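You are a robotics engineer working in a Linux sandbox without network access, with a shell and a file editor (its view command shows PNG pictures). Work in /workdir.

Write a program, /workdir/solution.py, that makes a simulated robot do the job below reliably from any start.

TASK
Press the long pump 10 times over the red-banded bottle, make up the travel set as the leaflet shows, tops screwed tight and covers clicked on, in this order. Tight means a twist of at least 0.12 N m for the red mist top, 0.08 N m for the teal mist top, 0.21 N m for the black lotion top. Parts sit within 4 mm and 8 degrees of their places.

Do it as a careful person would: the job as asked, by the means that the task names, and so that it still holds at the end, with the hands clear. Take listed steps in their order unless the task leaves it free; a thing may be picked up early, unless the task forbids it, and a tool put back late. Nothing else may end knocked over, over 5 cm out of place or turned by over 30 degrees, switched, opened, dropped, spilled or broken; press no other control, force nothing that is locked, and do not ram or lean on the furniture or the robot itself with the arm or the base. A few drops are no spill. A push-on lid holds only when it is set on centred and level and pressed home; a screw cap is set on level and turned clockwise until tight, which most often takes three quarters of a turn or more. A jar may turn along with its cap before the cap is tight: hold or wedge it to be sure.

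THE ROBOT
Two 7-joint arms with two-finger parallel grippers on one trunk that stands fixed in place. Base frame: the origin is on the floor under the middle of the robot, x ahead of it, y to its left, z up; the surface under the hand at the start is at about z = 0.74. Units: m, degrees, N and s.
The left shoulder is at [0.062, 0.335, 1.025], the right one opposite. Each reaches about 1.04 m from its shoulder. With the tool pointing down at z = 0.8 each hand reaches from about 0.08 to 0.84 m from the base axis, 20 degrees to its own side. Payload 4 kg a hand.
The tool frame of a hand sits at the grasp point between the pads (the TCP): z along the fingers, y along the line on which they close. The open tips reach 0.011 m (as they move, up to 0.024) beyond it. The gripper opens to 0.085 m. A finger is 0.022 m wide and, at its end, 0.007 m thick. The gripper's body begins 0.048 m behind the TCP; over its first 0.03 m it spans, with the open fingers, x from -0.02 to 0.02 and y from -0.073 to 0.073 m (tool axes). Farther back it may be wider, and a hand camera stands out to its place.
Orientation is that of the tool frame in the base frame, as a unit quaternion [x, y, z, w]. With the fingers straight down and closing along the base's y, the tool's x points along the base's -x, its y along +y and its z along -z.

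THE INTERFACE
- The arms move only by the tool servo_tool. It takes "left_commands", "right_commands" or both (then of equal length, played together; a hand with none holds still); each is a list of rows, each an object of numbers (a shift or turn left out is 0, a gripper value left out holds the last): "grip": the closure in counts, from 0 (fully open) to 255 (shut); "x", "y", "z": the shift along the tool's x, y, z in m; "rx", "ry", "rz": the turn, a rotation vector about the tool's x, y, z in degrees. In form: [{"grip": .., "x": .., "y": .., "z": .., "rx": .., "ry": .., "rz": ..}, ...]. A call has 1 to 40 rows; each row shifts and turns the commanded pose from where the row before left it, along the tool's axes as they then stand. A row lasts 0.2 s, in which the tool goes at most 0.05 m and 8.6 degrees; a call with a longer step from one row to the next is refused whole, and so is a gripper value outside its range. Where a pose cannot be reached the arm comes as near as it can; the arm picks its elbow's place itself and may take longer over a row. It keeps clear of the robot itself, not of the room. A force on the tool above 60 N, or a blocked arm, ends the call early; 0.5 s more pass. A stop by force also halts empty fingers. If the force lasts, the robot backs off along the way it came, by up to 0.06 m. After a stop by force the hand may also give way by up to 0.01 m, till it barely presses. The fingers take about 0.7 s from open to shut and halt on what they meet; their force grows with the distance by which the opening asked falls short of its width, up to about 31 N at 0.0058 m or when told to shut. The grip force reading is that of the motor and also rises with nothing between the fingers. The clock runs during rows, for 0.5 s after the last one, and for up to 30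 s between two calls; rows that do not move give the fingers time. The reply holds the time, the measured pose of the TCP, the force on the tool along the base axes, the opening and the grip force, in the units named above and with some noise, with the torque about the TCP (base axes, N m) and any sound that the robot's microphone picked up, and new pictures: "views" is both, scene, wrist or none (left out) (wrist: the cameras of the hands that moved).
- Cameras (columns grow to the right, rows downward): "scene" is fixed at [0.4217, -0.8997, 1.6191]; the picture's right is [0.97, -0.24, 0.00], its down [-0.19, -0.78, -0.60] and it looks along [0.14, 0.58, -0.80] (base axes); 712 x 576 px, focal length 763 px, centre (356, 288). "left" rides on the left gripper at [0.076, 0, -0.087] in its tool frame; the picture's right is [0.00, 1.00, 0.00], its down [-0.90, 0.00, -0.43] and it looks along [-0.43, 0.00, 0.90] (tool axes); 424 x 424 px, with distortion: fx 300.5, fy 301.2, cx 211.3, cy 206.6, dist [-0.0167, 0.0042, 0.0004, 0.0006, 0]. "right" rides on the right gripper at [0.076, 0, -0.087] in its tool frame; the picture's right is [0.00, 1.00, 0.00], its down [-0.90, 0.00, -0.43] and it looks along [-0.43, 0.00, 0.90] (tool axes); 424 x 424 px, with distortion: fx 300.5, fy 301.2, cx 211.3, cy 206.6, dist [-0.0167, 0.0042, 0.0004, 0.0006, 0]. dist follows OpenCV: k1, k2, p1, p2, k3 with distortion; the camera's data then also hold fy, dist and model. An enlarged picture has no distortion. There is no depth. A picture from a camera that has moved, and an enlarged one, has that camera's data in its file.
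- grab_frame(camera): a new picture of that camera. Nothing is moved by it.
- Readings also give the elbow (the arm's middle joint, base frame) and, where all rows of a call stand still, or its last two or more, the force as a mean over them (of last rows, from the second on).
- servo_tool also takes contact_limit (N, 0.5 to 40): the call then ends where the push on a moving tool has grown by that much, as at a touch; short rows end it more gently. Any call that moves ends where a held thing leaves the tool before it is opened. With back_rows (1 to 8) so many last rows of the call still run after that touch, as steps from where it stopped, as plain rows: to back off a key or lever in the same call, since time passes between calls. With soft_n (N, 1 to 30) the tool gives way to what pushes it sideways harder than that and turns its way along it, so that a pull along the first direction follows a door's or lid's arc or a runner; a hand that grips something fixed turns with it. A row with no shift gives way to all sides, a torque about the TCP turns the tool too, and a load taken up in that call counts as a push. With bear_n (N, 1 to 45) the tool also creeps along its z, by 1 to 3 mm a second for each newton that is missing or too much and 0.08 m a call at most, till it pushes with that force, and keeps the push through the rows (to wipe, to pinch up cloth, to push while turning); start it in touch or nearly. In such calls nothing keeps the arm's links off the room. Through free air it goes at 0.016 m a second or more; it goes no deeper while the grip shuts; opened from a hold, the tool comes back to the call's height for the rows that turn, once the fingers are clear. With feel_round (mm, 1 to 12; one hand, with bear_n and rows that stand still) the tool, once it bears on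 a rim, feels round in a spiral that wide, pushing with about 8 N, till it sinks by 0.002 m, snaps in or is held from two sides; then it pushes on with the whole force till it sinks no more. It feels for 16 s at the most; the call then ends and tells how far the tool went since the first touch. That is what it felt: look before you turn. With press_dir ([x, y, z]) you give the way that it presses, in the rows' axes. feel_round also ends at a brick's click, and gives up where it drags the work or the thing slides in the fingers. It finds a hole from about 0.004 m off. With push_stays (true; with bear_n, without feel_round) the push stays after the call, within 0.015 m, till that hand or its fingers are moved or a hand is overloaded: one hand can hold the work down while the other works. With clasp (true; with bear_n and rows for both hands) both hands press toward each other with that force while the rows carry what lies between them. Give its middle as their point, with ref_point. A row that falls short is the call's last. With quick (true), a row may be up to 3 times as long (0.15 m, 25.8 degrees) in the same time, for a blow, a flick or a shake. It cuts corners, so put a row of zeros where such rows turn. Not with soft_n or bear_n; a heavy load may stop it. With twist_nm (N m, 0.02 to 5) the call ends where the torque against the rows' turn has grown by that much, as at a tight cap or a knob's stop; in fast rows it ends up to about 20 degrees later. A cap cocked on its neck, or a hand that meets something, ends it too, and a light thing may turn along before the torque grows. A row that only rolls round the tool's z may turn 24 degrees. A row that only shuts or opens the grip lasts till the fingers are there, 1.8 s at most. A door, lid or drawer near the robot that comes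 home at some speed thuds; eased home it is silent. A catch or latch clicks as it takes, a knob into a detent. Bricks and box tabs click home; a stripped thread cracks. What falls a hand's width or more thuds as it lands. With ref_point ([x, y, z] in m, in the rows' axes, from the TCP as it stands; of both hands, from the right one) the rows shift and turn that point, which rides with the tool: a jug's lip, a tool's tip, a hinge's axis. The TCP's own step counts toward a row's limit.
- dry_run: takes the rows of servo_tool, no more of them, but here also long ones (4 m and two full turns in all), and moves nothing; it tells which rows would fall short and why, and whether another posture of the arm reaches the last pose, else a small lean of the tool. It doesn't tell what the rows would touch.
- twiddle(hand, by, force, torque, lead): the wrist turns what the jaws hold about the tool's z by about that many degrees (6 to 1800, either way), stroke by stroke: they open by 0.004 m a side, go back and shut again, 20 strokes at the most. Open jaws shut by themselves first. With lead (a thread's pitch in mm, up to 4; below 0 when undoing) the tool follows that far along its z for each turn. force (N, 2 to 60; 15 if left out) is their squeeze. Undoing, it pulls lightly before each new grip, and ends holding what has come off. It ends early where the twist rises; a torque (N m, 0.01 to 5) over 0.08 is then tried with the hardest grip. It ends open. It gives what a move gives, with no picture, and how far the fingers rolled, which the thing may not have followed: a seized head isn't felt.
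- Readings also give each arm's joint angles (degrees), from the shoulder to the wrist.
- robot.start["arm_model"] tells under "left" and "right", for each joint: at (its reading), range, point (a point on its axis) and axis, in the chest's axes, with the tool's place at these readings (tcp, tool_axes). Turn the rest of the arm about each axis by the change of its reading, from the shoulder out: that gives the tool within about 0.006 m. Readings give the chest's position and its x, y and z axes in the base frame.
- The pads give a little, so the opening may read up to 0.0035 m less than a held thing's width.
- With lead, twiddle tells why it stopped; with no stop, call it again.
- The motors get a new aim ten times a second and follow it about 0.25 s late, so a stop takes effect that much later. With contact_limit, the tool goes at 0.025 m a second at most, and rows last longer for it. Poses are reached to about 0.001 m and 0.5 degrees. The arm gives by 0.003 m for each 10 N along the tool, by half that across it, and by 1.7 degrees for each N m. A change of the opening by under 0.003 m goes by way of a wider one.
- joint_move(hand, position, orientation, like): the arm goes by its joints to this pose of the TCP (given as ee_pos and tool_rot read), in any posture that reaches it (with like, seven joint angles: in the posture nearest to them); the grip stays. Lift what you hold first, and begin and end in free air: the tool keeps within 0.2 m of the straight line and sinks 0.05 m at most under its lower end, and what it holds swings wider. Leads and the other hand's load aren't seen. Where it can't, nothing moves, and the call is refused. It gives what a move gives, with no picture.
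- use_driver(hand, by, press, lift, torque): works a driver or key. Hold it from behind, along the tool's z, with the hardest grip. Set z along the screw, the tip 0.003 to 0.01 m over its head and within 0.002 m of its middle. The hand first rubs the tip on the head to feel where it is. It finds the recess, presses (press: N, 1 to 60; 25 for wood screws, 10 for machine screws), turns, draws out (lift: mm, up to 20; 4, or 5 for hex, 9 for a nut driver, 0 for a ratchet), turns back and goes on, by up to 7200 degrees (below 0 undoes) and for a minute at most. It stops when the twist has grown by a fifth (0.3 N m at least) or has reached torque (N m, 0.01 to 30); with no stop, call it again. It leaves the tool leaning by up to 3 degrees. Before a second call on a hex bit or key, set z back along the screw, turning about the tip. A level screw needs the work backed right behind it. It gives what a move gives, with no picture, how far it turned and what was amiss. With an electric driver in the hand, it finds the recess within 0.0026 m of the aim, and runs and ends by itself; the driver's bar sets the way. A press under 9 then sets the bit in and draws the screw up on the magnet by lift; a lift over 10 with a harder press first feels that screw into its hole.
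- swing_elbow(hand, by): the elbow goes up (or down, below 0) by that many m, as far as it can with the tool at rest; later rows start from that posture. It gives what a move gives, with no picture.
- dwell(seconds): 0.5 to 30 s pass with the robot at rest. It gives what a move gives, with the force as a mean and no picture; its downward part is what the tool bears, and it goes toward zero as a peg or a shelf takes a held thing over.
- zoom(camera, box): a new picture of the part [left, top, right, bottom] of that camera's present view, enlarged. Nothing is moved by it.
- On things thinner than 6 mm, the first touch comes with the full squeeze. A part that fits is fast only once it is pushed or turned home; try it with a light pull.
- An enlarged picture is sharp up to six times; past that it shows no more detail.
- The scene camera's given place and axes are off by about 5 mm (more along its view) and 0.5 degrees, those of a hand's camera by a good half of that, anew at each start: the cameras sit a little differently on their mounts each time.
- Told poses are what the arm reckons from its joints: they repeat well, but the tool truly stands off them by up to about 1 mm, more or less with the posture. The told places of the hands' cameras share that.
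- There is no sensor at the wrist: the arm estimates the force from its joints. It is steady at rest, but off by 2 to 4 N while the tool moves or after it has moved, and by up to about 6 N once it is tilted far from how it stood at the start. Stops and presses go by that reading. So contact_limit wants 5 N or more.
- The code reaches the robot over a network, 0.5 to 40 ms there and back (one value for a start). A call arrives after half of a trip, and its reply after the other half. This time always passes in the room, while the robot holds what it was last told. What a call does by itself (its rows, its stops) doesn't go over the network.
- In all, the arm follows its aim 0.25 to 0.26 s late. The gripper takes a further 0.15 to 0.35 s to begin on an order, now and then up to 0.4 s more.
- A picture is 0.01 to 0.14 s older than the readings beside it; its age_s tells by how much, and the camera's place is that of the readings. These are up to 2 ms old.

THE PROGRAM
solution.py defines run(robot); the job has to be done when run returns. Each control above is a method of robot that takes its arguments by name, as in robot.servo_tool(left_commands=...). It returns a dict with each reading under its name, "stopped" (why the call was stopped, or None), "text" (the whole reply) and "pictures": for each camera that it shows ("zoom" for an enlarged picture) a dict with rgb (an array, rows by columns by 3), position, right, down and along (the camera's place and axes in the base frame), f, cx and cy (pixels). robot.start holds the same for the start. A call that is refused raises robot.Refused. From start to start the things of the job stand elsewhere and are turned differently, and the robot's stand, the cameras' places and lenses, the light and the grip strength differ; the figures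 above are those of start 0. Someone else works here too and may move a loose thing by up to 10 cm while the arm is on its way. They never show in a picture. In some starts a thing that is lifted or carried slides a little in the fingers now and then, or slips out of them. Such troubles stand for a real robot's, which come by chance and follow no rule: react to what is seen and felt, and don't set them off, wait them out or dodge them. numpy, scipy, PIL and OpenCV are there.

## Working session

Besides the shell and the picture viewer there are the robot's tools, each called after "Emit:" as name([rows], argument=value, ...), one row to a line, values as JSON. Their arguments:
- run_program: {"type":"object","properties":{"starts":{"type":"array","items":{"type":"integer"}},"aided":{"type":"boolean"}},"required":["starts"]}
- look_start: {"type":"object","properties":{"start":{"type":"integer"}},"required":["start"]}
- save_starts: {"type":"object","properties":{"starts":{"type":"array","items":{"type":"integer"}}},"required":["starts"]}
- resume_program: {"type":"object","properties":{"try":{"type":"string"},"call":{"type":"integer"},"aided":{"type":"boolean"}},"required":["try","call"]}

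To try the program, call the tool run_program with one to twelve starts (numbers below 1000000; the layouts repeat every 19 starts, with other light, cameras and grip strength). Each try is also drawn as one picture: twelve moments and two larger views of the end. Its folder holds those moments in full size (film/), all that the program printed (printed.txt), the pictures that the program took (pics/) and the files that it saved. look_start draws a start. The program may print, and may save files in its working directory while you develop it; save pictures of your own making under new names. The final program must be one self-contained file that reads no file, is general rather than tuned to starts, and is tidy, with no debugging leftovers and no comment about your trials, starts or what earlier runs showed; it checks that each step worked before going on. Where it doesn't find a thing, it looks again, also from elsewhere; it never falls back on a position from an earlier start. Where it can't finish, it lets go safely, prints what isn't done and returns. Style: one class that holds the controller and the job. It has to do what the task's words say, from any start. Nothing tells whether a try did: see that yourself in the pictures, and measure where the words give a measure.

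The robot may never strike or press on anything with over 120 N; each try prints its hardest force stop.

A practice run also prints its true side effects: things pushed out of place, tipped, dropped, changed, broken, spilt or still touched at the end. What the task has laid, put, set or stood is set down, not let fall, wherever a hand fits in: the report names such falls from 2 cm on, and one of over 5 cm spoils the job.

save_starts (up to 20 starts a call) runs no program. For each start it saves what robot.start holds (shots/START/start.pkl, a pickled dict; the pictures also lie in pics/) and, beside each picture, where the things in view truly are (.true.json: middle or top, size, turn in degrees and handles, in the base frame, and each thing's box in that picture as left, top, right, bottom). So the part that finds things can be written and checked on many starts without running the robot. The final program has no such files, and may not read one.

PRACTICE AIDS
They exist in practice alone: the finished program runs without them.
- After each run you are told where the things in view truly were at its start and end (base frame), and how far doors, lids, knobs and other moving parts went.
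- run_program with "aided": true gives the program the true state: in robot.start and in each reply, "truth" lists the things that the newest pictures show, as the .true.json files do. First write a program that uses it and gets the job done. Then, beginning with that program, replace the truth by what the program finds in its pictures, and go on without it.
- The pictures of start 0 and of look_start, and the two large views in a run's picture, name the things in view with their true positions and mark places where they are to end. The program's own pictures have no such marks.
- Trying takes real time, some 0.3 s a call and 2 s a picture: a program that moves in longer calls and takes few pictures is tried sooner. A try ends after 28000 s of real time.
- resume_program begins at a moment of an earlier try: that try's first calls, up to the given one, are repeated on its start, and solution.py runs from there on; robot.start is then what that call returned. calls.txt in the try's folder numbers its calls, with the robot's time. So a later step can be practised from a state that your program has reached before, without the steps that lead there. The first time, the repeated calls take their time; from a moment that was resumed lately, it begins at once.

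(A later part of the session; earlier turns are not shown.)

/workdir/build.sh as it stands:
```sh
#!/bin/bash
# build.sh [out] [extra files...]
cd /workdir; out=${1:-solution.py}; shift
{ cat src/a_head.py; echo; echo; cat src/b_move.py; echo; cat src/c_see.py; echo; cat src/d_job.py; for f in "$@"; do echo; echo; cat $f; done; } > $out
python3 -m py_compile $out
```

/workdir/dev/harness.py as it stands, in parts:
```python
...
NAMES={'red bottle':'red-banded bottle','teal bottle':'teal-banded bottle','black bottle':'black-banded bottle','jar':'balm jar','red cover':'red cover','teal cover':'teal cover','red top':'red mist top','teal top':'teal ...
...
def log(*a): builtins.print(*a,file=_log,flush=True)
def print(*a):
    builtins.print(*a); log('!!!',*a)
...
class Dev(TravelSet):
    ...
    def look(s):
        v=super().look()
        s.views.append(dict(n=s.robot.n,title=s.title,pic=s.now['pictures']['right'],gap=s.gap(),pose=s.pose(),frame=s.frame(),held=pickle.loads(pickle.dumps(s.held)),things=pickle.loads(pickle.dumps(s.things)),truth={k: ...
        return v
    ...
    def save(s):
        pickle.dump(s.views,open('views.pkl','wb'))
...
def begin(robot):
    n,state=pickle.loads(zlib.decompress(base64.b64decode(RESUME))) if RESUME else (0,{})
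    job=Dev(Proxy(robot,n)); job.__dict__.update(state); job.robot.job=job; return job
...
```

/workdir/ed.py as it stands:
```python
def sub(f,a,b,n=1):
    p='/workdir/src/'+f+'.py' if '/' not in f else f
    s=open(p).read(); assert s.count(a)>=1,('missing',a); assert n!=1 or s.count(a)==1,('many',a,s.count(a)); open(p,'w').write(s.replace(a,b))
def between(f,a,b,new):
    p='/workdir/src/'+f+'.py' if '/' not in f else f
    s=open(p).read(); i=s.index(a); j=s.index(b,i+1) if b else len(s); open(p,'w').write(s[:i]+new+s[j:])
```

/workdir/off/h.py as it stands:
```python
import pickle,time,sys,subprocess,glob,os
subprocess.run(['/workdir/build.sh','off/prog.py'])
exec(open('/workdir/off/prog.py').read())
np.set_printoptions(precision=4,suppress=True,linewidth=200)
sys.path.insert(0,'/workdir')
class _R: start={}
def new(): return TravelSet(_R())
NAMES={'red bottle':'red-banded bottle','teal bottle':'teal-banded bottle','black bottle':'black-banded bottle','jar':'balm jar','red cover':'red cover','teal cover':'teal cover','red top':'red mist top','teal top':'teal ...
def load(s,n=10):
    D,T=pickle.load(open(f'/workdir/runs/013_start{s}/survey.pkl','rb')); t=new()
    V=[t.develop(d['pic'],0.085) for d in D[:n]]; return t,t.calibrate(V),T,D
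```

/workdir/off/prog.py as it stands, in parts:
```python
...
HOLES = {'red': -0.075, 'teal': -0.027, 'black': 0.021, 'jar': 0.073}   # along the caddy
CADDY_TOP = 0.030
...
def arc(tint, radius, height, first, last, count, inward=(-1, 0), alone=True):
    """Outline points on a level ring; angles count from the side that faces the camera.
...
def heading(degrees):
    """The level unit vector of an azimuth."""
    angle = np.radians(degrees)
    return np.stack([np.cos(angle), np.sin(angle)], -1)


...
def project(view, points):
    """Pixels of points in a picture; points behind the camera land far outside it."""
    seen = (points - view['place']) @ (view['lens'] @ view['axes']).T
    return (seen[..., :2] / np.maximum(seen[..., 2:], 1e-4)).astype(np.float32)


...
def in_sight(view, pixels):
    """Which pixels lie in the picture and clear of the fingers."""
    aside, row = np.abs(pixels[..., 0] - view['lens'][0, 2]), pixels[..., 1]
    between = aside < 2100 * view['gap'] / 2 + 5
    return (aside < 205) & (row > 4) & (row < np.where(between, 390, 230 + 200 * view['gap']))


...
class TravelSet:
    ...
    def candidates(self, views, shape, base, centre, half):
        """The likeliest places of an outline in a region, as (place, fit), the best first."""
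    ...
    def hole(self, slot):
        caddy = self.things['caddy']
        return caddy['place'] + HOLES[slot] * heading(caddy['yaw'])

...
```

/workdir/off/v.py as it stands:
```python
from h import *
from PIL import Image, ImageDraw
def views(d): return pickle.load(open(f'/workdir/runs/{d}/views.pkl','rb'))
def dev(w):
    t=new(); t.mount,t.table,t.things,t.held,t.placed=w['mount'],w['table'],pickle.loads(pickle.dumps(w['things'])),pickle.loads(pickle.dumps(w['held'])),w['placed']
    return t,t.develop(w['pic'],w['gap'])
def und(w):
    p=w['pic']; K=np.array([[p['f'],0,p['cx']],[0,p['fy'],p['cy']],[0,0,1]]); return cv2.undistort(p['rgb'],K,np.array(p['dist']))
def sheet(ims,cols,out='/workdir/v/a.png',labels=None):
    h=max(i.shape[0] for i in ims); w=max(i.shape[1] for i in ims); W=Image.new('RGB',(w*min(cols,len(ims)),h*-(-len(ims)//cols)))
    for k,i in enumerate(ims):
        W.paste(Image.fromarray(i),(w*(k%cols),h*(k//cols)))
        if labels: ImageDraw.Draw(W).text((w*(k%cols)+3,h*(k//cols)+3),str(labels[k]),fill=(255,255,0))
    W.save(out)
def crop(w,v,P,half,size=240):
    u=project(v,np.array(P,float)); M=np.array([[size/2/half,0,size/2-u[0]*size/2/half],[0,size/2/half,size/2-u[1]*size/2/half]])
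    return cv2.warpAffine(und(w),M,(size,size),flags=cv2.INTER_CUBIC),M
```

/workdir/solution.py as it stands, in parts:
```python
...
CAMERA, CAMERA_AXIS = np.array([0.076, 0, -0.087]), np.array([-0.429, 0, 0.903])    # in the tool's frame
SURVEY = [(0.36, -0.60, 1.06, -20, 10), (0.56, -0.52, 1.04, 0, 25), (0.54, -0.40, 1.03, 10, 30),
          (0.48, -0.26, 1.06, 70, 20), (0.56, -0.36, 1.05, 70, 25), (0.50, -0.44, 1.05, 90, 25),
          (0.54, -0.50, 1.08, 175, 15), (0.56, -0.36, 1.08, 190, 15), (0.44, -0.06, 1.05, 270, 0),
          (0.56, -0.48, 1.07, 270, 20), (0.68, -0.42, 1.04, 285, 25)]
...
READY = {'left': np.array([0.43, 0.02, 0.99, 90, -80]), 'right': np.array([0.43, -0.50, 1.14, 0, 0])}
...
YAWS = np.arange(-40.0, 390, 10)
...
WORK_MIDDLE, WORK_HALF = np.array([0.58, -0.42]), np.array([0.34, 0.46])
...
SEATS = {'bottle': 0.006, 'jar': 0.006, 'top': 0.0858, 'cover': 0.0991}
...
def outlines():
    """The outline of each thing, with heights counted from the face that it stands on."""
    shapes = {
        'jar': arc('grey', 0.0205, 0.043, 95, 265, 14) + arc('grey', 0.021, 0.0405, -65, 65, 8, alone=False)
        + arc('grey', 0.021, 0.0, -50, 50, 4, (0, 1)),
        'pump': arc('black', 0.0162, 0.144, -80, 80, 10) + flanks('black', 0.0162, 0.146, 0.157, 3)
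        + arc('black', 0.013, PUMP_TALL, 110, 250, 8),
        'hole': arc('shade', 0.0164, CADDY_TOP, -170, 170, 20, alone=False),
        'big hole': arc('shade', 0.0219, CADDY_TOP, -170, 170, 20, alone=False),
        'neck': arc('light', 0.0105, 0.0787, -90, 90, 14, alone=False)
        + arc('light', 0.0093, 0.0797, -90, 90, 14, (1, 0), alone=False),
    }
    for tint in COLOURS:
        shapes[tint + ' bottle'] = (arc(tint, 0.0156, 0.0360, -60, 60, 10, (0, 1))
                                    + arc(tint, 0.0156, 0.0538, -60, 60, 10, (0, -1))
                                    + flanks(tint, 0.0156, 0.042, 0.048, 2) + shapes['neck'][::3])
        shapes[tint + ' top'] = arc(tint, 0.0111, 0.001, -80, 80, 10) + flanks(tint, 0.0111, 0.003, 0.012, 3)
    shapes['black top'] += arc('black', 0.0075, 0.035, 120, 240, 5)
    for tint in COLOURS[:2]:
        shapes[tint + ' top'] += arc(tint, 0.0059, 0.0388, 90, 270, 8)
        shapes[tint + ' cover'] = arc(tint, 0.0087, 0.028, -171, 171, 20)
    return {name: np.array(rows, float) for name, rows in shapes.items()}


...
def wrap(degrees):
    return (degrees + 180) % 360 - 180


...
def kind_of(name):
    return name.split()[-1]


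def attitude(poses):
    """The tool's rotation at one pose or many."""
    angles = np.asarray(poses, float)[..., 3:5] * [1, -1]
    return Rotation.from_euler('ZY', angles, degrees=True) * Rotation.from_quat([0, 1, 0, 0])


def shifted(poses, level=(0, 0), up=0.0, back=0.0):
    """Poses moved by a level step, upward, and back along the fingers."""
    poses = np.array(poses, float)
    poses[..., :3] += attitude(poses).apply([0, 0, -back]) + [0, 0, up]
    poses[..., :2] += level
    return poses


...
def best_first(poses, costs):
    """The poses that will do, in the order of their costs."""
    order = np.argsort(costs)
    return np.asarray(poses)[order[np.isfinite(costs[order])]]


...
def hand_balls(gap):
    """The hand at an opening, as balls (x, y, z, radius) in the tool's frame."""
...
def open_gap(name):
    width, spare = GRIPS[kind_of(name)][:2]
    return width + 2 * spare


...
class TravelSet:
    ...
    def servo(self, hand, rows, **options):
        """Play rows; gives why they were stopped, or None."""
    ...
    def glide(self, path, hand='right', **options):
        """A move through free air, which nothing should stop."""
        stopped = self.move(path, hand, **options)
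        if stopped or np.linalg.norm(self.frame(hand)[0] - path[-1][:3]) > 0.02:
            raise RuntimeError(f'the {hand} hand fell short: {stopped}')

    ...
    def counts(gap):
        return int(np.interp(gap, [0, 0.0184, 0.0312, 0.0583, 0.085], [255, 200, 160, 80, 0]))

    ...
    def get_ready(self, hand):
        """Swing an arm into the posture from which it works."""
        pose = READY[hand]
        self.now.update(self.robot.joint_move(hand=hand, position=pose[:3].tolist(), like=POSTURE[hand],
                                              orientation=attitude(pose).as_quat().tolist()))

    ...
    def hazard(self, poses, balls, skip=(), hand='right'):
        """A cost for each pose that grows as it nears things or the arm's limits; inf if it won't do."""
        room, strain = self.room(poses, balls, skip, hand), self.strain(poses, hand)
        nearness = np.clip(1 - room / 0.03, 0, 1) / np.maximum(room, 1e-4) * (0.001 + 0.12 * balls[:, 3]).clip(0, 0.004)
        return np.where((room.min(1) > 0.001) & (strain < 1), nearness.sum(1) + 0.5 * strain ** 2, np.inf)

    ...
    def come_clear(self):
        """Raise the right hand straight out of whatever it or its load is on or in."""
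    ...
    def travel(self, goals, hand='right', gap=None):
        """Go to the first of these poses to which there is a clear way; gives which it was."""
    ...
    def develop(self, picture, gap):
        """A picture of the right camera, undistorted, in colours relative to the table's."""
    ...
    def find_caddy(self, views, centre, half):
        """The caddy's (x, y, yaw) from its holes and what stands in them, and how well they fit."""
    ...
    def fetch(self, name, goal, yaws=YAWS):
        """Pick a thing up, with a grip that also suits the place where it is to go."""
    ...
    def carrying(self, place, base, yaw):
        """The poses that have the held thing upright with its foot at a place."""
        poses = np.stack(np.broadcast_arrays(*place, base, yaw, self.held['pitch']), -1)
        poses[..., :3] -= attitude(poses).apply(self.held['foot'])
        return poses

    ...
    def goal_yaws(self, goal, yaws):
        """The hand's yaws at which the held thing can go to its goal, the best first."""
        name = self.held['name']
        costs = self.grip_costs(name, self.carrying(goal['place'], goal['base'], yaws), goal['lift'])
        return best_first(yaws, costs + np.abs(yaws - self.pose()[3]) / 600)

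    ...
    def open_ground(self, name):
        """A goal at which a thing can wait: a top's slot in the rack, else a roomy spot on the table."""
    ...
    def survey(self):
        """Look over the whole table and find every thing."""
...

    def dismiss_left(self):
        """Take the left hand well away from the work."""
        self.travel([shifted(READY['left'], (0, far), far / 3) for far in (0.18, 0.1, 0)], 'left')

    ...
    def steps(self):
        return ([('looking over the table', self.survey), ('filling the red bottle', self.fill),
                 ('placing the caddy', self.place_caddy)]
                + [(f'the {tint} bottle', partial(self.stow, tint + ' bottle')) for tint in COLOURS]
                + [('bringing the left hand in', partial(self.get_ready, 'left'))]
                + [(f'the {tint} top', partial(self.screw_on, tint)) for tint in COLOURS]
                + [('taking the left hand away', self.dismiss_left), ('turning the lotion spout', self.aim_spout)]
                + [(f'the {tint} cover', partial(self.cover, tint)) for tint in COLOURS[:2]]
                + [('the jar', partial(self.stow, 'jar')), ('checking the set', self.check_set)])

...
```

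```bash
cd /workdir; export PYTHONPATH=$PYTHONPATH:off OMP_NUM_THREADS=1; cat > off/q.py <<'E'
from v import *
ims=[];lab=[]
for d in sorted(glob.glob('runs/02[47]_start*')):
    for w in views(d[5:]):
        if w['title']=='the jar' and w['held'] and 'seen' in w['held'] and np.any(w['held']['seen']) and w['pose'][2]<0.9 and 'bamboo caddy' in w['truth']:
            t,v=dev(w); C=w['truth']['bamboo caddy']; P=np.array(C['centre'][:2])+HOLES['jar']*heading(C['yaw'])
            if np.linalg.norm(t.things['jar']['place']-P)>0.09: continue
            p,f=t.candidates([v],t.shapes['big hole'],t.table,t.hole('jar'),0.01)[0]
            e=np.linalg.norm(p-P)*1000; print('%s %.2f e%.1f b%.1f'%(d[14:],f,e,1000*np.linalg.norm(t.hole('jar')-P)),end=' | ')
            if (f<0.4 or e>3) and len(ims)<8:
                im,M=crop(w,v,np.r_[P,t.table+0.03],75,300); u=project(v,np.c_[P+0.0219*heading(np.arange(0,360,20)),np.full(18,t.table+0.03)])
                for x,y in u@M[:,:2].T+M[:,2]: cv2.circle(im,(int(x),int(y)),1,(0,255,0),-1)
                ims.append(im); lab.append('%s %.2f e%.1f'%(d[14:],f,e))
sheet(ims,4,labels=lab)
E
python3 off/q.py
```

```text
12 0.33 e0.3 b1.4 | 13 0.47 e1.3 b0.5 | 14 0.50 e1.2 b1.8 | 15 0.03 e16.6 b1.8 | 16 0.10 e10.8 b2.4 | 17 0.67 e0.8 b0.4 | 18 0.05 e1.7 b0.7 | 20 0.95 e1.5 b1.4 | 21 0.57 e0.3 b1.0 | 23 0.97 e1.8 b2.7 | 25 0.55 e1.0 b1.4 | 38 0.31 e7.9 b1.8 | 38 0.07 e21.5 b7.0 | 38 0.28 e8.7 b0.5 | 38 0.06 e21.3 b8.7 | 38 0.24 e1.3 b0.4 | 47 0.65 e0.5 b1.0 | 50 0.36 e0.8 b2.3 | 51 0.62 e1.2 b0.7 | 52 0.14 e0.3 b2.4 | 52 0.17 e0.4 b0.8 | 54 0.16 e9.8 b1.9 | 54 0.64 e0.6 b1.1 | 55 0.68 e1.6 b2.1 | 56 0.13 e4.8 b3.4 | 
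```

View /workdir/v/a.png

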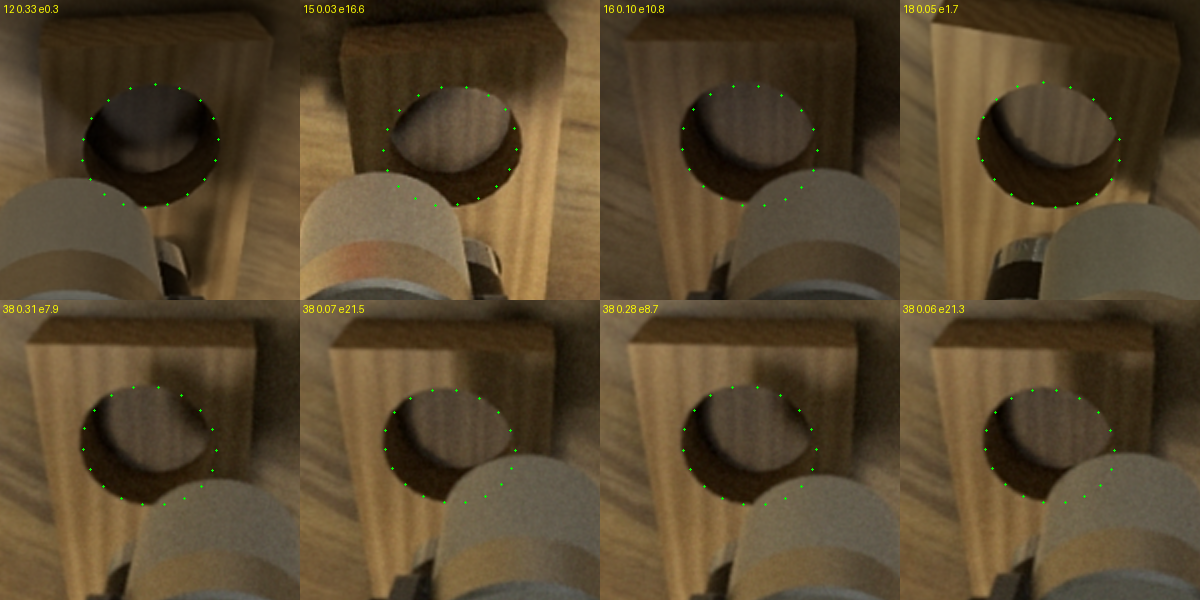

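```bash
cd /workdir; export PYTHONPATH=$PYTHONPATH:off OMP_NUM_THREADS=1; cat > off/q.py <<'E'
from v import *
S=[]
for d in sorted(glob.glob('runs/02[47]_start*')):
    for w in views(d[5:]):
        n=w['title'][4:]
        if n in('jar','red bottle','teal bottle','black bottle') and w['held'] and np.any(w['held']['seen']) and w['pose'][2]<0.93 and 'bamboo caddy' in w['truth']:
            t,v=dev(w); C=w['truth']['bamboo caddy']; slot=n.split()[0]; P=np.array(C['centre'][:2])+HOLES[slot]*heading(C['yaw'])
            if np.linalg.norm(t.things[n]['place']-P)<0.09 and np.linalg.norm(t.hole(slot)-P)<0.005: S.append((t,v,slot,P))
def V(r):
    return {'old':arc('shade', r, CADDY_TOP, -170, 170, 20, alone=False),
     'far':arc('shade', r, CADDY_TOP, 80, 280, 16, alone=False),
     'far+floor':arc('shade', r, CADDY_TOP, 85, 275, 14, alone=False)+arc('light', r, 0.006, 130, 230, 8, alone=False),
     'wide+floor':arc('shade', r, CADDY_TOP, 60, 300, 16, alone=False)+arc('light', r, 0.006, 130, 230, 8, alone=False),
     'far+floor2':arc('shade', r, CADDY_TOP, 95, 265, 12, alone=False)+arc('light', r, 0.006, 115, 245, 10, alone=False)}
for k in V(1):
    for big in (1,0):
        R=[]
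        for t,v,slot,P in S:
            if (slot=='jar')!=big: continue
            p,f=t.candidates([v],np.array(V(0.0219 if big else 0.0164)[k],float),t.table,t.hole(slot),0.01)[0]; R.append((f,np.linalg.norm(p-P)*1000))
        R=np.array(R); print(k,'big' if big else 'small',len(R),'fit',np.percentile(R[:,0],[0,10,50]).round(2),'err',np.percentile(R[:,1],[50,90,100]).round(1),'bad',R[R[:,1]>2.5].round(2).tolist())
E
python3 off/q.py
```

```text
old big 23 fit [0.03 0.11 0.36] err [ 1.3  9.6 16.6] bad [[0.03, 16.59], [0.1, 10.82], [0.31, 7.88], [0.28, 8.68], [0.16, 9.83], [0.13, 4.78]]
old small 63 fit [0.51 0.76 0.92] err [1.2 1.9 3.3] bad [[0.98, 2.78], [0.92, 2.98], [0.51, 3.35]]
far big 23 fit [0.42 0.48 0.6 ] err [ 1.5  4.8 10.6] bad [[0.42, 8.81], [0.91, 3.17], [0.47, 5.19], [0.59, 10.58]]
far small 63 fit [0.83 0.91 0.98] err [1.3 2.1 3.2] bad [[0.98, 2.61], [0.98, 2.69], [0.97, 2.6], [0.93, 3.2]]
far+floor big 23 fit [0.53 0.58 0.64] err [1.6 2.7 3.7] bad [[0.84, 2.53], [0.8, 2.87], [0.88, 3.66], [0.61, 2.69]]
far+floor small 63 fit [0.38 0.53 0.72] err [ 1.8  6.  10. ] bad [[0.6, 10.0], [0.71, 5.35], [0.83, 7.27], [0.5, 3.09], [0.61, 5.8], [0.38, 5.83], [0.67, 6.31], [0.43, 2.89], [0.87, 2.92], [0.84, 3.59], [0.59, 4.56], [0.97, 2.57], [0.66, 7.86], [0.81, 4.12], [0.86, 7.01], [0.61, 5.68], [0.53, 2.92], [0.66, 7.12], [0.68, 6.02], [0.54, 2.79], [0.7, 2.62]]
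wide+floor big 23 fit [0.55 0.57 0.65] err [1.3 2.6 3.1] bad [[0.71, 2.62], [0.78, 3.08], [0.65, 3.07]]
wide+floor small 63 fit [0.4  0.52 0.74] err [1.8 3.5 5.9] bad [[0.4, 2.54], [0.77, 2.76], [0.75, 5.16], [0.52, 2.77], [0.54, 3.24], [0.45, 3.11], [0.54, 3.2], [0.47, 2.93], [0.82, 2.69], [0.8, 3.57], [0.93, 2.58], [0.84, 3.84], [0.74, 5.85], [0.62, 5.28], [0.53, 2.84], [0.68, 5.29], [0.68, 5.6], [0.56, 2.75]]
far+floor2 big 23 fit [0.54 0.58 0.69] err [1.9 3.5 4.1] bad [[0.82, 3.38], [0.86, 3.53], [0.77, 2.93], [0.86, 4.1], [0.65, 3.6]]
far+floor2 small 63 fit [0.3  0.38 0.64] err [ 1.8  5.7 10. ] bad [[0.48, 9.97], [0.73, 5.22], [0.81, 6.25], [0.47, 3.05], [0.46, 4.83], [0.41, 3.13], [0.37, 7.58], [0.7, 2.87], [0.35, 2.88], [0.89, 3.51], [0.76, 3.85], [0.5, 7.74], [0.82, 4.25], [0.62, 7.07], [0.36, 5.41], [0.41, 3.25], [0.43, 2.54], [0.64, 5.8], [0.69, 5.73], [0.94, 2.52], [0.37, 2.77], [0.82, 3.25]]
```

```bash
cd /workdir; export PYTHONPATH=$PYTHONPATH:off OMP_NUM_THREADS=1; cp -r src src_027; python3 - <<'E'
from ed import *
sub('a_head',"""        'big hole': arc('shade', 0.0219, CADDY_TOP, -170, 170, 20, alone=False),
""","""        'big hole': arc('shade', 0.0219, CADDY_TOP, 60, 300, 16, alone=False)
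        + arc('light', 0.0219, SEATS['jar'], 130, 230, 8, alone=False),
""")
sub('d_job',"""    def dismiss_left(self):""","""    def summon_left(self):
        \"\"\"Bring the left hand in, with the right one out of its way.\"\"\"
        pose = self.pose()
        self.travel([(0.5, -0.45, height, pose[3], 0) for height in (1.0, 1.08)] + [READY['right']])
        self.get_ready('left')

    def dismiss_left(self):""")
sub('d_job',"partial(self.get_ready, 'left')","self.summon_left")
sub('d_job',"""        pose = self.pose()
        self.travel([(0.5, -0.45, height, pose[3], 0) for""","""        self.travel([(0.5, -0.45, height, self.pose()[3], 0) for""")
E
cat > off/q.py <<'E'
from v import *
for d in sorted(glob.glob('runs/027_start*')):
    W=[w for w in views(d[5:])]; S=[w for w in W if w['title'].startswith('looking')][:11]; t,_=dev(W[12]); t.placed=[]; t.things={}; t.held=None
    V=[t.develop(w['pic'],w['gap']) for w in S]; C=[w['truth']['bamboo caddy'] for w in S if 'bamboo caddy' in w['truth']][0]
    p,f=t.find_caddy(V,WORK_MIDDLE,WORK_HALF); print(d[14:],'%.1f %.1f %.2f'%(1000*np.linalg.norm(p[:2]-C['centre'][:2]),wrap(p[2]-C['yaw']),f),end=' | ')
print(W[20]['truth'].get('red-banded bottle'))
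E
python3 off/q.py
cat > dev/drop.py <<'E'
def run(robot):
    job=begin(robot); job.title='survey'; job.survey(); rng=np.random.default_rng(int(abs(robot.start['right_ee_pos'][0])*1e4)); T=job.robot.T
    names=['red top','teal cover','black bottle','black top','jar','red cover','teal bottle','teal top']
    for name in names:
        try:
            job.title='drop '+name; kind=kind_of(name)
            job.fetch(name,dict(job.things[name],lift=0.03,aside=True))
            job.things['x jar']=dict(job.things[name],base=job.table); job.things['x jar']['place']=np.array([0.45,-0.4])+rng.uniform(-.1,.1,2)
            goal=job.open_ground('x jar'); del job.things['x jar']
            h=rng.uniform(0.10,0.19) if kind=='top' else rng.uniform(0.06,0.16) if kind=='cover' else rng.uniform(0.05,0.11)
            d=heading(rng.uniform(0,360))*0.025
            job.travel(job.carrying(goal['place']-d,job.table+h,job.goal_yaws(dict(goal,base=job.table+h),YAWS)))
            rows=job.rows('right',[shifted(job.pose(),2*d,0.01)],0.0125,8); rows[0]['grip']=job.counts(open_gap(name)); job.held=None
            job.servo('right',rows); job.servo('right',[{}]*8); del job.things[name]
            job.glide([shifted(job.pose(),up=0.05)])
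            def above(place,z):
                poses=np.array([[*place,job.table+z,yaw,-20] for yaw in YAWS]); poses[:,:3]-=attitude(poses).apply(CAMERA)
                job.travel(best_first(poses,job.hazard(poses,hand_balls(0.085))+np.abs(YAWS-job.pose()[3])/200),gap=0.085); return job.look()
            job.title='wide '+name; above(goal['place'],0.36); t=T[NAMES[name]]
            job.title='near '+name; above(np.array(t['centre'][:2])+rng.uniform(-.01,.01,2),0.25); t=T[NAMES[name]]
            log('DROP',name,'h %.2f'%h,'went %.0f'%(1000*np.linalg.norm(t['centre'][:2]-goal['place'])),t['centre'],'tilt',t.get('tilt'),'age',job.robot.n-job.robot.seen[t['name']])
            job.things['y%d jar'%len(job.things)]=dict(place=np.array(t['centre'][:2]),base=job.table,yaw=0)
        except Exception: log(traceback.format_exc()); job.held=None; job.come_clear()
    job.title='final'
    for pose in SURVEY:
        job.travel([(*pose[:2],pose[2]+up,*pose[3:]) for up in (0,0.05)],gap=0.085); job.look()
    job.save()
E
./build.sh solution.py dev/harness.py dev/drop.py
```

```text
38 0.6 0.1 0.93 | 47 0.5 0.1 0.91 | 49 0.4 -0.1 0.89 | 50 1.3 0.4 0.91 | 51 1.6 -0.4 0.93 | 52 1.4 0.2 0.92 | 53 2.1 -0.2 0.93 | 54 1.1 -0.2 0.88 | 55 1.0 -0.3 0.91 | 56 0.8 -0.3 0.91 | {'name': 'red-banded bottle', 'centre': [0.657, -0.565, 0.785], 'size': [0.031, 0.031, 0.091], 'yaw': -172.0, 'tilt': 0, 'foot_top_z': [0.74, 0.831]}
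```

Emit:
run_program(starts=[1,3,6,10,14], aided=true)

```text
start 1: the program ran to its end; ended at 320 s after 238 calls; force stops 0; side effects: none; picture: runs/028_start1/film.png
truly, at the start (base frame, m): long pump middle [0.685, -0.608, 0.94], slid to -0.0 (shut 0.0, open 0.02); red-banded bottle middle [0.459, -0.363, 0.785], turned -103.0 degrees; bamboo caddy middle [0.65, -0.434, 0.755], turned 153.0 degrees; teal-banded bottle middle [0.409, -0.696, 0.785], turned 130.0 degrees; black-banded bottle middle [0.512, -0.671, 0.785], turned -158.0 degrees; balm jar middle [0.719, -0.11, 0.762], turned -166.0 degrees; red mist top middle [0.662, -0.257, 0.794], turned 174.0 degrees; red cover middle [0.543, -0.244, 0.754], turned -6.0 degrees; teal mist top middle [0.657, -0.304, 0.794], turned 174.0 degrees; teal cover middle [0.569, -0.181, 0.754], turned -6.0 degrees; black lotion top middle [0.667, -0.209, 0.793], turned 174.0 degrees; teal mist button middle [0.657, -0.304, 0.851], slid to -0.0 (shut 0.0, open 0.005); blue arcade button middle [0.52, -0.075, 0.754], turned 0.0 degrees; red arcade button middle [0.52, -0.015, 0.754], turned 0.0 degrees; red mist button middle [0.662, -0.257, 0.851], slid to -0.0 (shut 0.0, open 0.005); long-spouted pump top middle [0.692, -0.62, 0.829], turned -149.0 degrees
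truly, at the end (base frame, m): long pump middle [0.685, -0.608, 0.94], slid to -0.0 (shut 0.0, open 0.02); red-banded bottle middle [0.457, -0.359, 0.785], turned -99.0 degrees; bamboo caddy middle [0.65, -0.434, 0.755], turned 153.0 degrees; teal-banded bottle middle [0.418, -0.51, 0.785], turned 146.0 degrees; black-banded bottle middle [0.471, -0.47, 0.785], turned -151.0 degrees; balm jar middle [0.478, -0.389, 0.762], turned 153.0 degrees; red mist top middle [0.207, -0.437, 0.752], turned 105.0 degrees; red cover middle [0.45, -0.253, 0.754], turned -27.0 degrees; teal mist top middle [0.51, -0.315, 0.758], turned -174.0 degrees; teal cover middle [0.363, -0.303, 0.754], turned -6.0 degrees; black lotion top middle [0.345, -0.427, 0.751], turned 173.0 degrees; long-spouted pump top middle [0.692, -0.62, 0.829], turned -149.0 degrees; travel set leaflet middle [0.885, -0.331, 0.873], turned -91.0 degrees; round sanitiser bottle middle [0.692, -0.62, 0.819], turned -149.0 degrees; drying stand middle [0.662, -0.257, 0.78], turned -96.0 degrees; teal mist button middle [0.512, -0.372, 0.748], slid to -0.0 (shut 0.0, open 0.005)
truly, parts that move: long pump slides from 0 (shut) to 20 (open) mm: -0 at the start, -0 to -0 on the way, -0 at the end; teal mist button slides from 0 (shut) to 5 (open) mm: -0 at the start, -0 to -0 on the way, -0 at the end; red mist button slides from 0 (shut) to 5 (open) mm: -0 at the start, -0 to -0 on the way, -0 at the end; black lotion pump slides from 0 (shut) to 6 (open) mm: -0 at the start, -0 to -0 on the way, -0 at the end

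start 3: the program ran to its end; ended at 302 s after 238 calls; force stops 0; side effects: spilled 28 ml or g; something was spilt; picture: runs/028_start3/film.png
truly, at the start (base frame, m): long pump middle [0.791, -0.545, 0.94], slid to -0.0 (shut 0.0, open 0.02); red-banded bottle middle [0.478, -0.535, 0.785], turned -136.0 degrees; bamboo caddy middle [0.612, -0.342, 0.755], turned -97.0 degrees; teal-banded bottle middle [0.464, -0.384, 0.785], turned 33.0 degrees; black-banded bottle middle [0.66, -0.548, 0.785], turned 119.0 degrees; balm jar middle [0.574, -0.562, 0.762], turned -30.0 degrees; red mist top middle [0.724, -0.175, 0.794], turned 179.0 degrees; red cover middle [0.604, -0.172, 0.754], turned -1.0 degrees; teal mist top middle [0.723, -0.223, 0.794], turned 179.0 degrees; teal cover middle [0.626, -0.108, 0.754], turned -1.0 degrees; black lotion top middle [0.725, -0.127, 0.793], turned 179.0 degrees; black lotion pump middle [0.72, -0.127, 0.851], slid to -0.0 (shut 0.0, open 0.006); blue arcade button middle [0.57, -0.025, 0.754], turned 0.0 degrees; red arcade button middle [0.57, 0.035, 0.754], turned 0.0 degrees; red mist button middle [0.724, -0.175, 0.851], slid to -0.0 (shut 0.0, open 0.005); yellow arcade button middle [0.63, -0.025, 0.754], turned 0.0 degrees
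truly, at the end (base frame, m): long pump middle [0.791, -0.545, 0.94], slid to -0.0 (shut 0.0, open 0.02); red-banded bottle middle [0.478, -0.535, 0.785], turned -136.0 degrees; bamboo caddy middle [0.612, -0.342, 0.755], turned -97.0 degrees; teal-banded bottle middle [0.368, -0.396, 0.756], turned -14.0 degrees; black-banded bottle middle [0.515, -0.64, 0.785], turned 90.0 degrees; balm jar middle [0.383, -0.324, 0.762], turned -41.0 degrees; red mist top middle [0.31, -0.212, 0.752], turned -113.0 degrees; red cover middle [0.36, -0.584, 0.749], turned -42.0 degrees; teal mist top middle [0.496, -0.402, 0.752], turned 177.0 degrees; teal cover middle [0.416, -0.482, 0.749], turned 118.0 degrees; black lotion top middle [0.463, -0.29, 0.751], turned -169.0 degrees; long-spouted pump top middle [0.803, -0.552, 0.829], turned -119.0 degrees; round sanitiser bottle middle [0.803, -0.552, 0.819], turned -119.0 degrees; teal mist button middle [0.493, -0.46, 0.752], slid to -0.0 (shut 0.0, open 0.005); travel set leaflet middle [0.896, -0.237, 0.873], turned -85.0 degrees; drying stand middle [0.724, -0.175, 0.78], turned -91.0 degrees
truly, parts that move: long pump slides from 0 (shut) to 20 (open) mm: -0 at the start, -0 to -0 on the way, -0 at the end; black lotion pump slides from 0 (shut) to 6 (open) mm: -0 at the start, -0 to -0 on the way, -0 at the end; red mist button slides from 0 (shut) to 5 (open) mm: -0 at the start, -0 to -0 on the way, -0 at the end; teal mist button slides from 0 (shut) to 5 (open) mm: -0 at the start, -0 to -0 on the way, -0 at the end

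start 6: the program ran to its end; ended at 319 s after 239 calls; force stops 0; side effects: set red/cap on the floor; spilled 24 ml or g; something was spilt; picture: runs/028_start6/film.png
truly, at the start (base frame, m): long pump middle [0.741, -0.533, 0.94], slid to -0.0 (shut 0.0, open 0.02); red-banded bottle middle [0.486, -0.503, 0.785], turned -96.0 degrees; bamboo caddy middle [0.487, -0.347, 0.755], turned 120.0 degrees; teal-banded bottle middle [0.672, -0.459, 0.785], turned 108.0 degrees; black-banded bottle middle [0.758, -0.406, 0.785], turned -21.0 degrees; balm jar middle [0.734, -0.693, 0.762], turned 160.0 degrees; red mist top middle [0.729, -0.251, 0.794], turned 168.0 degrees; red cover middle [0.612, -0.227, 0.754], turned -12.0 degrees; teal mist top middle [0.72, -0.298, 0.794], turned 168.0 degrees; teal cover middle [0.644, -0.168, 0.754], turned -12.0 degrees; black lotion top middle [0.739, -0.204, 0.793], turned 168.0 degrees; red arcade button middle [0.57, -0.015, 0.754], turned 0.0 degrees; blue arcade button middle [0.57, -0.075, 0.754], turned 0.0 degrees; red arcade button middle [0.63, -0.015, 0.754], turned 0.0 degrees; yellow arcade button middle [0.63, -0.075, 0.754], turned 0.0 degrees
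truly, at the end (base frame, m): long pump middle [0.741, -0.533, 0.94], slid to -0.0 (shut 0.0, open 0.02); red-banded bottle middle [0.486, -0.503, 0.785], turned -96.0 degrees; bamboo caddy middle [0.487, -0.347, 0.755], turned 120.0 degrees; teal-banded bottle middle [0.372, -0.31, 0.756], turned 163.0 degrees; black-banded bottle middle [0.605, -0.331, 0.785], turned -13.0 degrees; balm jar middle [0.358, -0.427, 0.762], turned 110.0 degrees; red mist top middle [0.04, -0.624, 0.012], turned -176.0 degrees; red cover middle [0.586, -0.179, 0.749], turned -8.0 degrees; teal mist top middle [0.818, -0.448, 0.777], turned 12.0 degrees; teal cover middle [0.582, -0.521, 0.754], turned -39.0 degrees; black lotion top middle [0.396, -0.522, 0.752], turned -85.0 degrees; long-spouted pump top middle [0.749, -0.544, 0.829], turned -146.0 degrees; round sanitiser bottle middle [0.749, -0.544, 0.819], turned -146.0 degrees; teal mist button middle [0.768, -0.44, 0.748], slid to -0.0 (shut 0.0, open 0.005); drying stand middle [0.729, -0.251, 0.78], turned -102.0 degrees; travel set leaflet middle [0.926, -0.292, 0.873], turned -90.0 degrees
truly, parts that move: long pump slides from 0 (shut) to 20 (open) mm: -0 at the start, -0 to -0 on the way, -0 at the end; teal mist button slides from 0 (shut) to 5 (open) mm: -0 at the start, -0 to -0 on the way, -0 at the end; red mist button slides from 0 (shut) to 5 (open) mm: -0 at the start, -0 to -0 on the way, -0 at the end; black lotion pump slides from 0 (shut) to 6 (open) mm: -0 at the start, -0 to -0 on the way, -0 at the end

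start 10: the program ran to its end; ended at 335 s after 251 calls; force stops 0; side effects: set red/cap on the floor; spilled 26 ml or g; something was spilt; picture: runs/028_start10/film.png
truly, at the start (base frame, m): long pump middle [0.743, -0.581, 0.94], slid to -0.0 (shut 0.0, open 0.02); red-banded bottle middle [0.753, -0.369, 0.785], turned -172.0 degrees; bamboo caddy middle [0.612, -0.376, 0.755], turned -84.0 degrees; teal-banded bottle middle [0.502, -0.37, 0.785], turned -124.0 degrees; black-banded bottle middle [0.702, -0.393, 0.785], turned -94.0 degrees; balm jar middle [0.509, -0.455, 0.762], turned -21.0 degrees; red mist top middle [0.701, -0.135, 0.794], turned -174.0 degrees; red cover middle [0.582, -0.147, 0.754], turned 6.0 degrees; teal mist top middle [0.706, -0.183, 0.794], turned -174.0 degrees; teal cover middle [0.595, -0.08, 0.754], turned 6.0 degrees; black lotion top middle [0.697, -0.087, 0.793], turned -174.0 degrees
truly, at the end (base frame, m): long pump middle [0.743, -0.581, 0.94], slid to -0.0 (shut 0.0, open 0.02); red-banded bottle middle [0.753, -0.369, 0.785], turned -172.0 degrees; bamboo caddy middle [0.612, -0.376, 0.755], turned -84.0 degrees; teal-banded bottle middle [0.454, -0.311, 0.785], turned -125.0 degrees; black-banded bottle middle [0.508, -0.313, 0.756], turned -172.0 degrees; balm jar middle [0.428, -0.344, 0.762], turned -83.0 degrees; red cover middle [0.357, -0.289, 0.754], turned 6.0 degrees; teal mist top middle [0.485, -0.549, 0.752], turned 173.0 degrees; teal cover middle [0.502, -0.171, 0.749], turned 161.0 degrees; black lotion top middle [0.392, -0.425, 0.751], turned -154.0 degrees; long-spouted pump top middle [0.752, -0.592, 0.829], turned -141.0 degrees; round sanitiser bottle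 middle [0.752, -0.592, 0.819], turned -141.0 degrees; teal mist button middle [0.492, -0.491, 0.752], slid to -0.0 (shut 0.0, open 0.005); travel set leaflet middle [0.908, -0.252, 0.873], turned -97.0 degrees; drying stand middle [0.701, -0.135, 0.78], turned -84.0 degrees; black lotion pump middle [0.339, -0.45, 0.756], slid to -0.0 (shut 0.0, open 0.006)
truly, parts that move: long pump slides from 0 (shut) to 20 (open) mm: -0 at the start, -0 to -0 on the way, -0 at the end; teal mist button slides from 0 (shut) to 5 (open) mm: -0 at the start, -0 to -0 on the way, -0 at the end; red mist button slides from 0 (shut) to 5 (open) mm: -0 at the start, -0 to -0 on the way, -0 at the end; black lotion pump slides from 0 (shut) to 6 (open) mm: -0 at the start, -0 to -0 on the way, -0 at the end

start 14: the program ran to its end; ended at 298 s after 236 calls; force stops 0; side effects: spilled 25 ml or g; something was spilt; picture: runs/028_start14/film.png
truly, at the start (base frame, m): long pump middle [0.687, -0.676, 0.94], slid to -0.0 (shut 0.0, open 0.02); red-banded bottle middle [0.491, -0.744, 0.785], turned 4.0 degrees; bamboo caddy middle [0.561, -0.411, 0.755], turned 99.0 degrees; teal-banded bottle middle [0.443, -0.477, 0.785], turned -77.0 degrees; black-banded bottle middle [0.611, -0.577, 0.785], turned -85.0 degrees; balm jar middle [0.424, -0.403, 0.762], turned 169.0 degrees; red mist top middle [0.665, -0.271, 0.794], turned 180.0 degrees; red cover middle [0.545, -0.27, 0.754], turned 0.0 degrees; teal mist top middle [0.665, -0.319, 0.794], turned 180.0 degrees; teal cover middle [0.566, -0.205, 0.754], turned 0.0 degrees; black lotion top middle [0.666, -0.223, 0.793], turned 180.0 degrees; red arcade button middle [0.52, -0.065,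 0.754], turned 0.0 degrees; blue arcade button middle [0.52, -0.125, 0.754], turned 0.0 degrees; red arcade button middle [0.58, -0.065, 0.754], turned 0.0 degrees; black lotion pump middle [0.66, -0.223, 0.851], slid to -0.0 (shut 0.0, open 0.006); teal mist button middle [0.665, -0.319, 0.851], slid to -0.0 (shut 0.0, open 0.005)
truly, at the end (base frame, m): long pump middle [0.687, -0.676, 0.94], slid to -0.0 (shut 0.0, open 0.02); red-banded bottle middle [0.491, -0.744, 0.785], turned 4.0 degrees; bamboo caddy middle [0.561, -0.411, 0.755], turned 99.0 degrees; teal-banded bottle middle [0.481, -0.577, 0.785], turned -74.0 degrees; black-banded bottle middle [0.493, -0.647, 0.756], turned 35.0 degrees; balm jar middle [0.32, -0.238, 0.762], turned 159.0 degrees; red mist top middle [0.329, -0.469, 0.752], turned 132.0 degrees; red cover middle [0.487, -0.191, 0.754], turned -17.0 degrees; teal mist top middle [0.425, -0.402, 0.752], turned 92.0 degrees; teal cover middle [0.408, -0.295, 0.754], turned -27.0 degrees; black lotion top middle [0.312, -0.366, 0.751], turned -107.0 degrees; travel set leaflet middle [0.884, -0.491, 0.873], turned -94.0 degrees; drying stand middle [0.665, -0.271, 0.78], turned -90.0 degrees; long-spouted pump top middle [0.694, -0.688, 0.829], turned -152.0 degrees; round sanitiser bottle middle [0.694, -0.688, 0.819], turned -152.0 degrees; green arcade button middle [0.64, -0.125, 0.754], turned 0.0 degrees
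truly, parts that move: long pump slides from 0 (shut) to 20 (open) mm: -0 at the start, -0 to -0 on the way, -0 at the end; black lotion pump slides from 0 (shut) to 6 (open) mm: -0 at the start, -0 to -0 on the way, -0 at the end; teal mist button slides from 0 (shut) to 5 (open) mm: -0 at the start, -0 to -0 on the way, -0 at the end; red mist button slides from 0 (shut) to 5 (open) mm: -0 at the start, -0 to -0 on the way, -0 at the end
```

```bash
cd /workdir; cp sol_026.py solution.py; for d in runs/028_start*; do echo $d; grep -h "^DROP\|Error" $d/log.txt | cut -c1-100; done
```

```text
runs/028_start1
DROP red top h 0.19 went 163 [0.207, -0.437, 0.752] tilt 90 age 0
DROP teal cover h 0.12 went 17 [0.363, -0.303, 0.754] tilt 0 age 0
DROP black bottle h 0.08 went 15 [0.471, -0.47, 0.785] tilt 0 age 0
DROP black top h 0.15 went 17 [0.345, -0.427, 0.751] tilt 80 age 0
DROP jar h 0.10 went 73 [0.478, -0.389, 0.762] tilt 180 age 0
DROP red cover h 0.14 went 16 [0.45, -0.253, 0.754] tilt 0 age 0
DROP teal bottle h 0.09 went 10 [0.418, -0.51, 0.785] tilt 0 age 0
DROP teal top h 0.17 went 185 [0.51, -0.315, 0.758] tilt 99 age 0
runs/028_start10
    raise RuntimeError(f'the {hand} hand has no clear way')
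RuntimeError: the right hand has no clear way
    raise RuntimeError(f'the {name} slipped out of the fingers')
RuntimeError: the teal cover slipped out of the fingers
DROP black bottle h 0.10 went 48 [0.462, -0.328, 0.756] tilt 90 age 0
DROP black top h 0.15 went 17 [0.392, -0.425, 0.751] tilt 80 age 0
DROP jar h 0.06 went 28 [0.44, -0.34, 0.762] tilt 0 age 0
DROP red cover h 0.10 went 9 [0.357, -0.289, 0.754] tilt 0 age 0
DROP teal bottle h 0.05 went 32 [0.454, -0.311, 0.785] tilt 0 age 0
DROP teal top h 0.17 went 130 [0.485, -0.549, 0.752] tilt 90 age 0
runs/028_start14
DROP red top h 0.17 went 14 [0.329, -0.469, 0.752] tilt 90 age 0
DROP teal cover h 0.12 went 13 [0.408, -0.295, 0.754] tilt 0 age 0
DROP black bottle h 0.10 went 74 [0.502, -0.641, 0.756] tilt 90 age 0
DROP black top h 0.14 went 10 [0.312, -0.366, 0.751] tilt 80 age 0
DROP jar h 0.09 went 2 [0.32, -0.238, 0.762] tilt 0 age 0
DROP red cover h 0.06 went 11 [0.487, -0.191, 0.754] tilt 0 age 0
DROP teal bottle h 0.08 went 3 [0.481, -0.577, 0.785] tilt 0 age 0
DROP teal top h 0.17 went 5 [0.425, -0.402, 0.752] tilt 90 age 0
runs/028_start3
DROP red top h 0.11 went 202 [0.31, -0.212, 0.752] tilt 90 age 0
DROP teal cover h 0.11 went 27 [0.416, -0.482, 0.749] tilt 90 age 0
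DROP black bottle h 0.07 went 15 [0.515, -0.64, 0.785] tilt 0 age 0
DROP black top h 0.18 went 38 [0.463, -0.29, 0.751] tilt 80 age 0
DROP jar h 0.08 went 23 [0.383, -0.324, 0.762] tilt 0 age 0
DROP red cover h 0.14 went 20 [0.36, -0.584, 0.749] tilt 90 age 0
DROP teal bottle h 0.06 went 37 [0.368, -0.396, 0.756] tilt 90 age 0
DROP teal top h 0.19 went 16 [0.496, -0.402, 0.752] tilt 90 age 0
runs/028_start6
DROP red top h 0.16 went 369 [0.04, -0.624, 0.012] tilt 90 age 0
DROP teal cover h 0.15 went 2 [0.582, -0.521, 0.754] tilt 0 age 0
DROP black bottle h 0.06 went 12 [0.605, -0.331, 0.785] tilt 0 age 0
DROP black top h 0.11 went 62 [0.396, -0.522, 0.752] tilt 90 age 0
DROP jar h 0.07 went 23 [0.358, -0.427, 0.762] tilt 0 age 0
DROP red cover h 0.11 went 142 [0.586, -0.179, 0.749] tilt 90 age 0
DROP teal bottle h 0.09 went 51 [0.372, -0.31, 0.756] tilt 90 age 0
DROP teal top h 0.17 went 160 [0.818, -0.448, 0.777] tilt 119 age 0
```

```bash
cd /workdir; export PYTHONPATH=$PYTHONPATH:off OMP_NUM_THREADS=1; cat > off/q.py <<'E'
from v import *
ims=[];lab=[];L=[]
for d in sorted(glob.glob('runs/028_start*')):
    for w in views(d[5:]):
        if w['title'].startswith('near'):
            n=w['title'][5:]; T=w['truth'].get(NAMES[n])
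            if T and kind_of(n) in('top','cover') and T['centre'][2]>0.7 and T['tilt']>30:
                t,v=dev(w); c=np.array(T['centre'])
                if kind_of(n)=='top':
                    B=w['truth'].get({'red':'red mist button','teal':'teal mist button','black':'black lotion pump'}[n.split()[0]])
                    if B: c=(c+2*np.array(B['centre']))/3
                im,M=crop(w,v,c,62 if kind_of(n)=='top' else 36,230); ims.append(im); lab.append('%s %s %s'%(d[14:],n,T['tilt']))
sheet(ims,6,labels=lab)
E
python3 off/q.py
```

```text
(no output)
```

View /workdir/v/a.png

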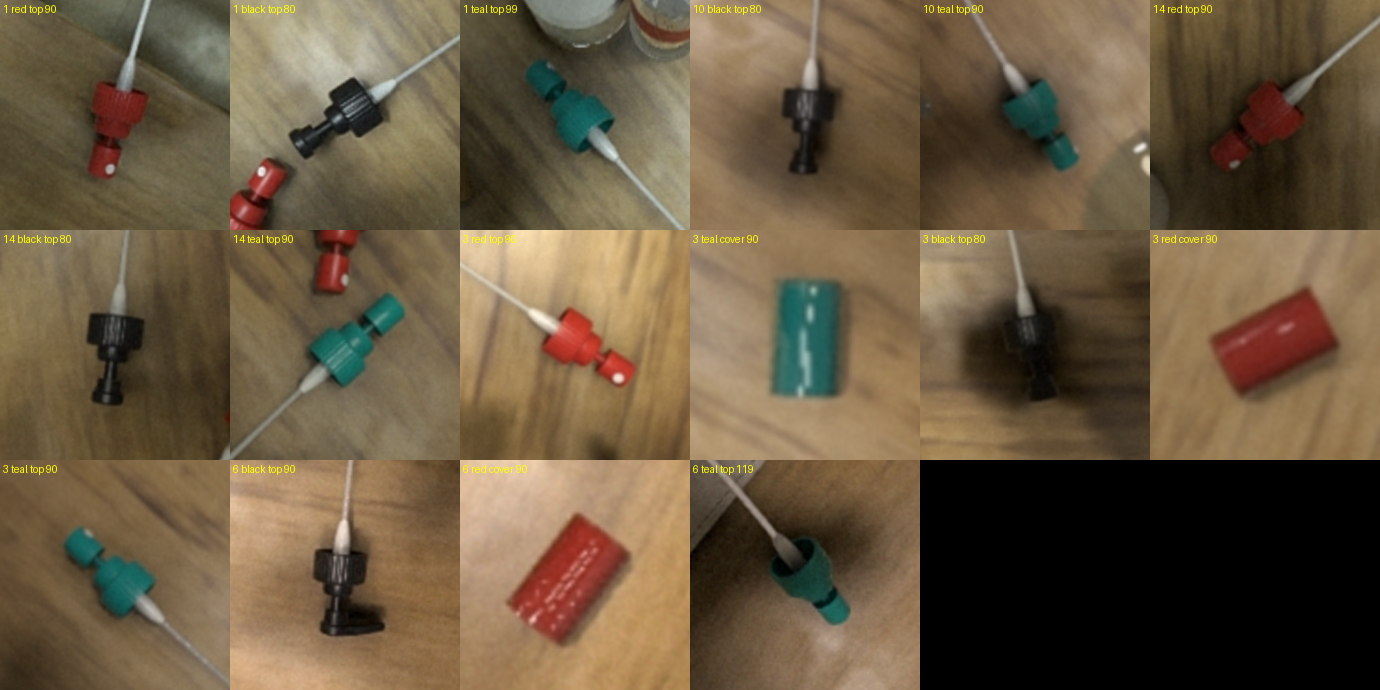

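```bash
cd /workdir; export PYTHONPATH=$PYTHONPATH:off OMP_NUM_THREADS=1; cat > off/q.py <<'E'
from v import *
ims=[];lab=[]
for d,n in (('3','teal cover'),('3','red cover'),('6','red cover'),('10','teal cover')):
    R=[]
    for w in views('028_start'+d):
        T=w['truth'].get(NAMES[n])
        if T and T['tilt']>30:
            t,v=dev(w); c=np.array(T['centre']); ray=v['place']-c; far=np.linalg.norm(ray)
            if in_sight(v,project(v,c)): R.append((ray[:2]@heading(T['yaw'])/far,ray[:2]@heading(T['yaw']+90)/far,far,w,v,c))
    for k in (0,1):
        R.sort(key=lambda r:r[k])
        for r in (R[0],R[-1]):
            im,M=crop(r[3],r[4],r[5],8/r[2],150); ims.append(np.clip(im*1.3,0,255).astype(np.uint8)); lab.append('%s %.1f %.1f d%.2f'%(d,*r[:3]))
sheet(ims,8,labels=lab); print(T)
E
python3 off/q.py
```

```text
{'name': 'teal cover', 'centre': [0.502, -0.171, 0.749], 'size': [0.019, 0.018, 0.028], 'yaw': 161.0, 'tilt': 90, 'foot_top_z': [0.737, 0.761]}
```

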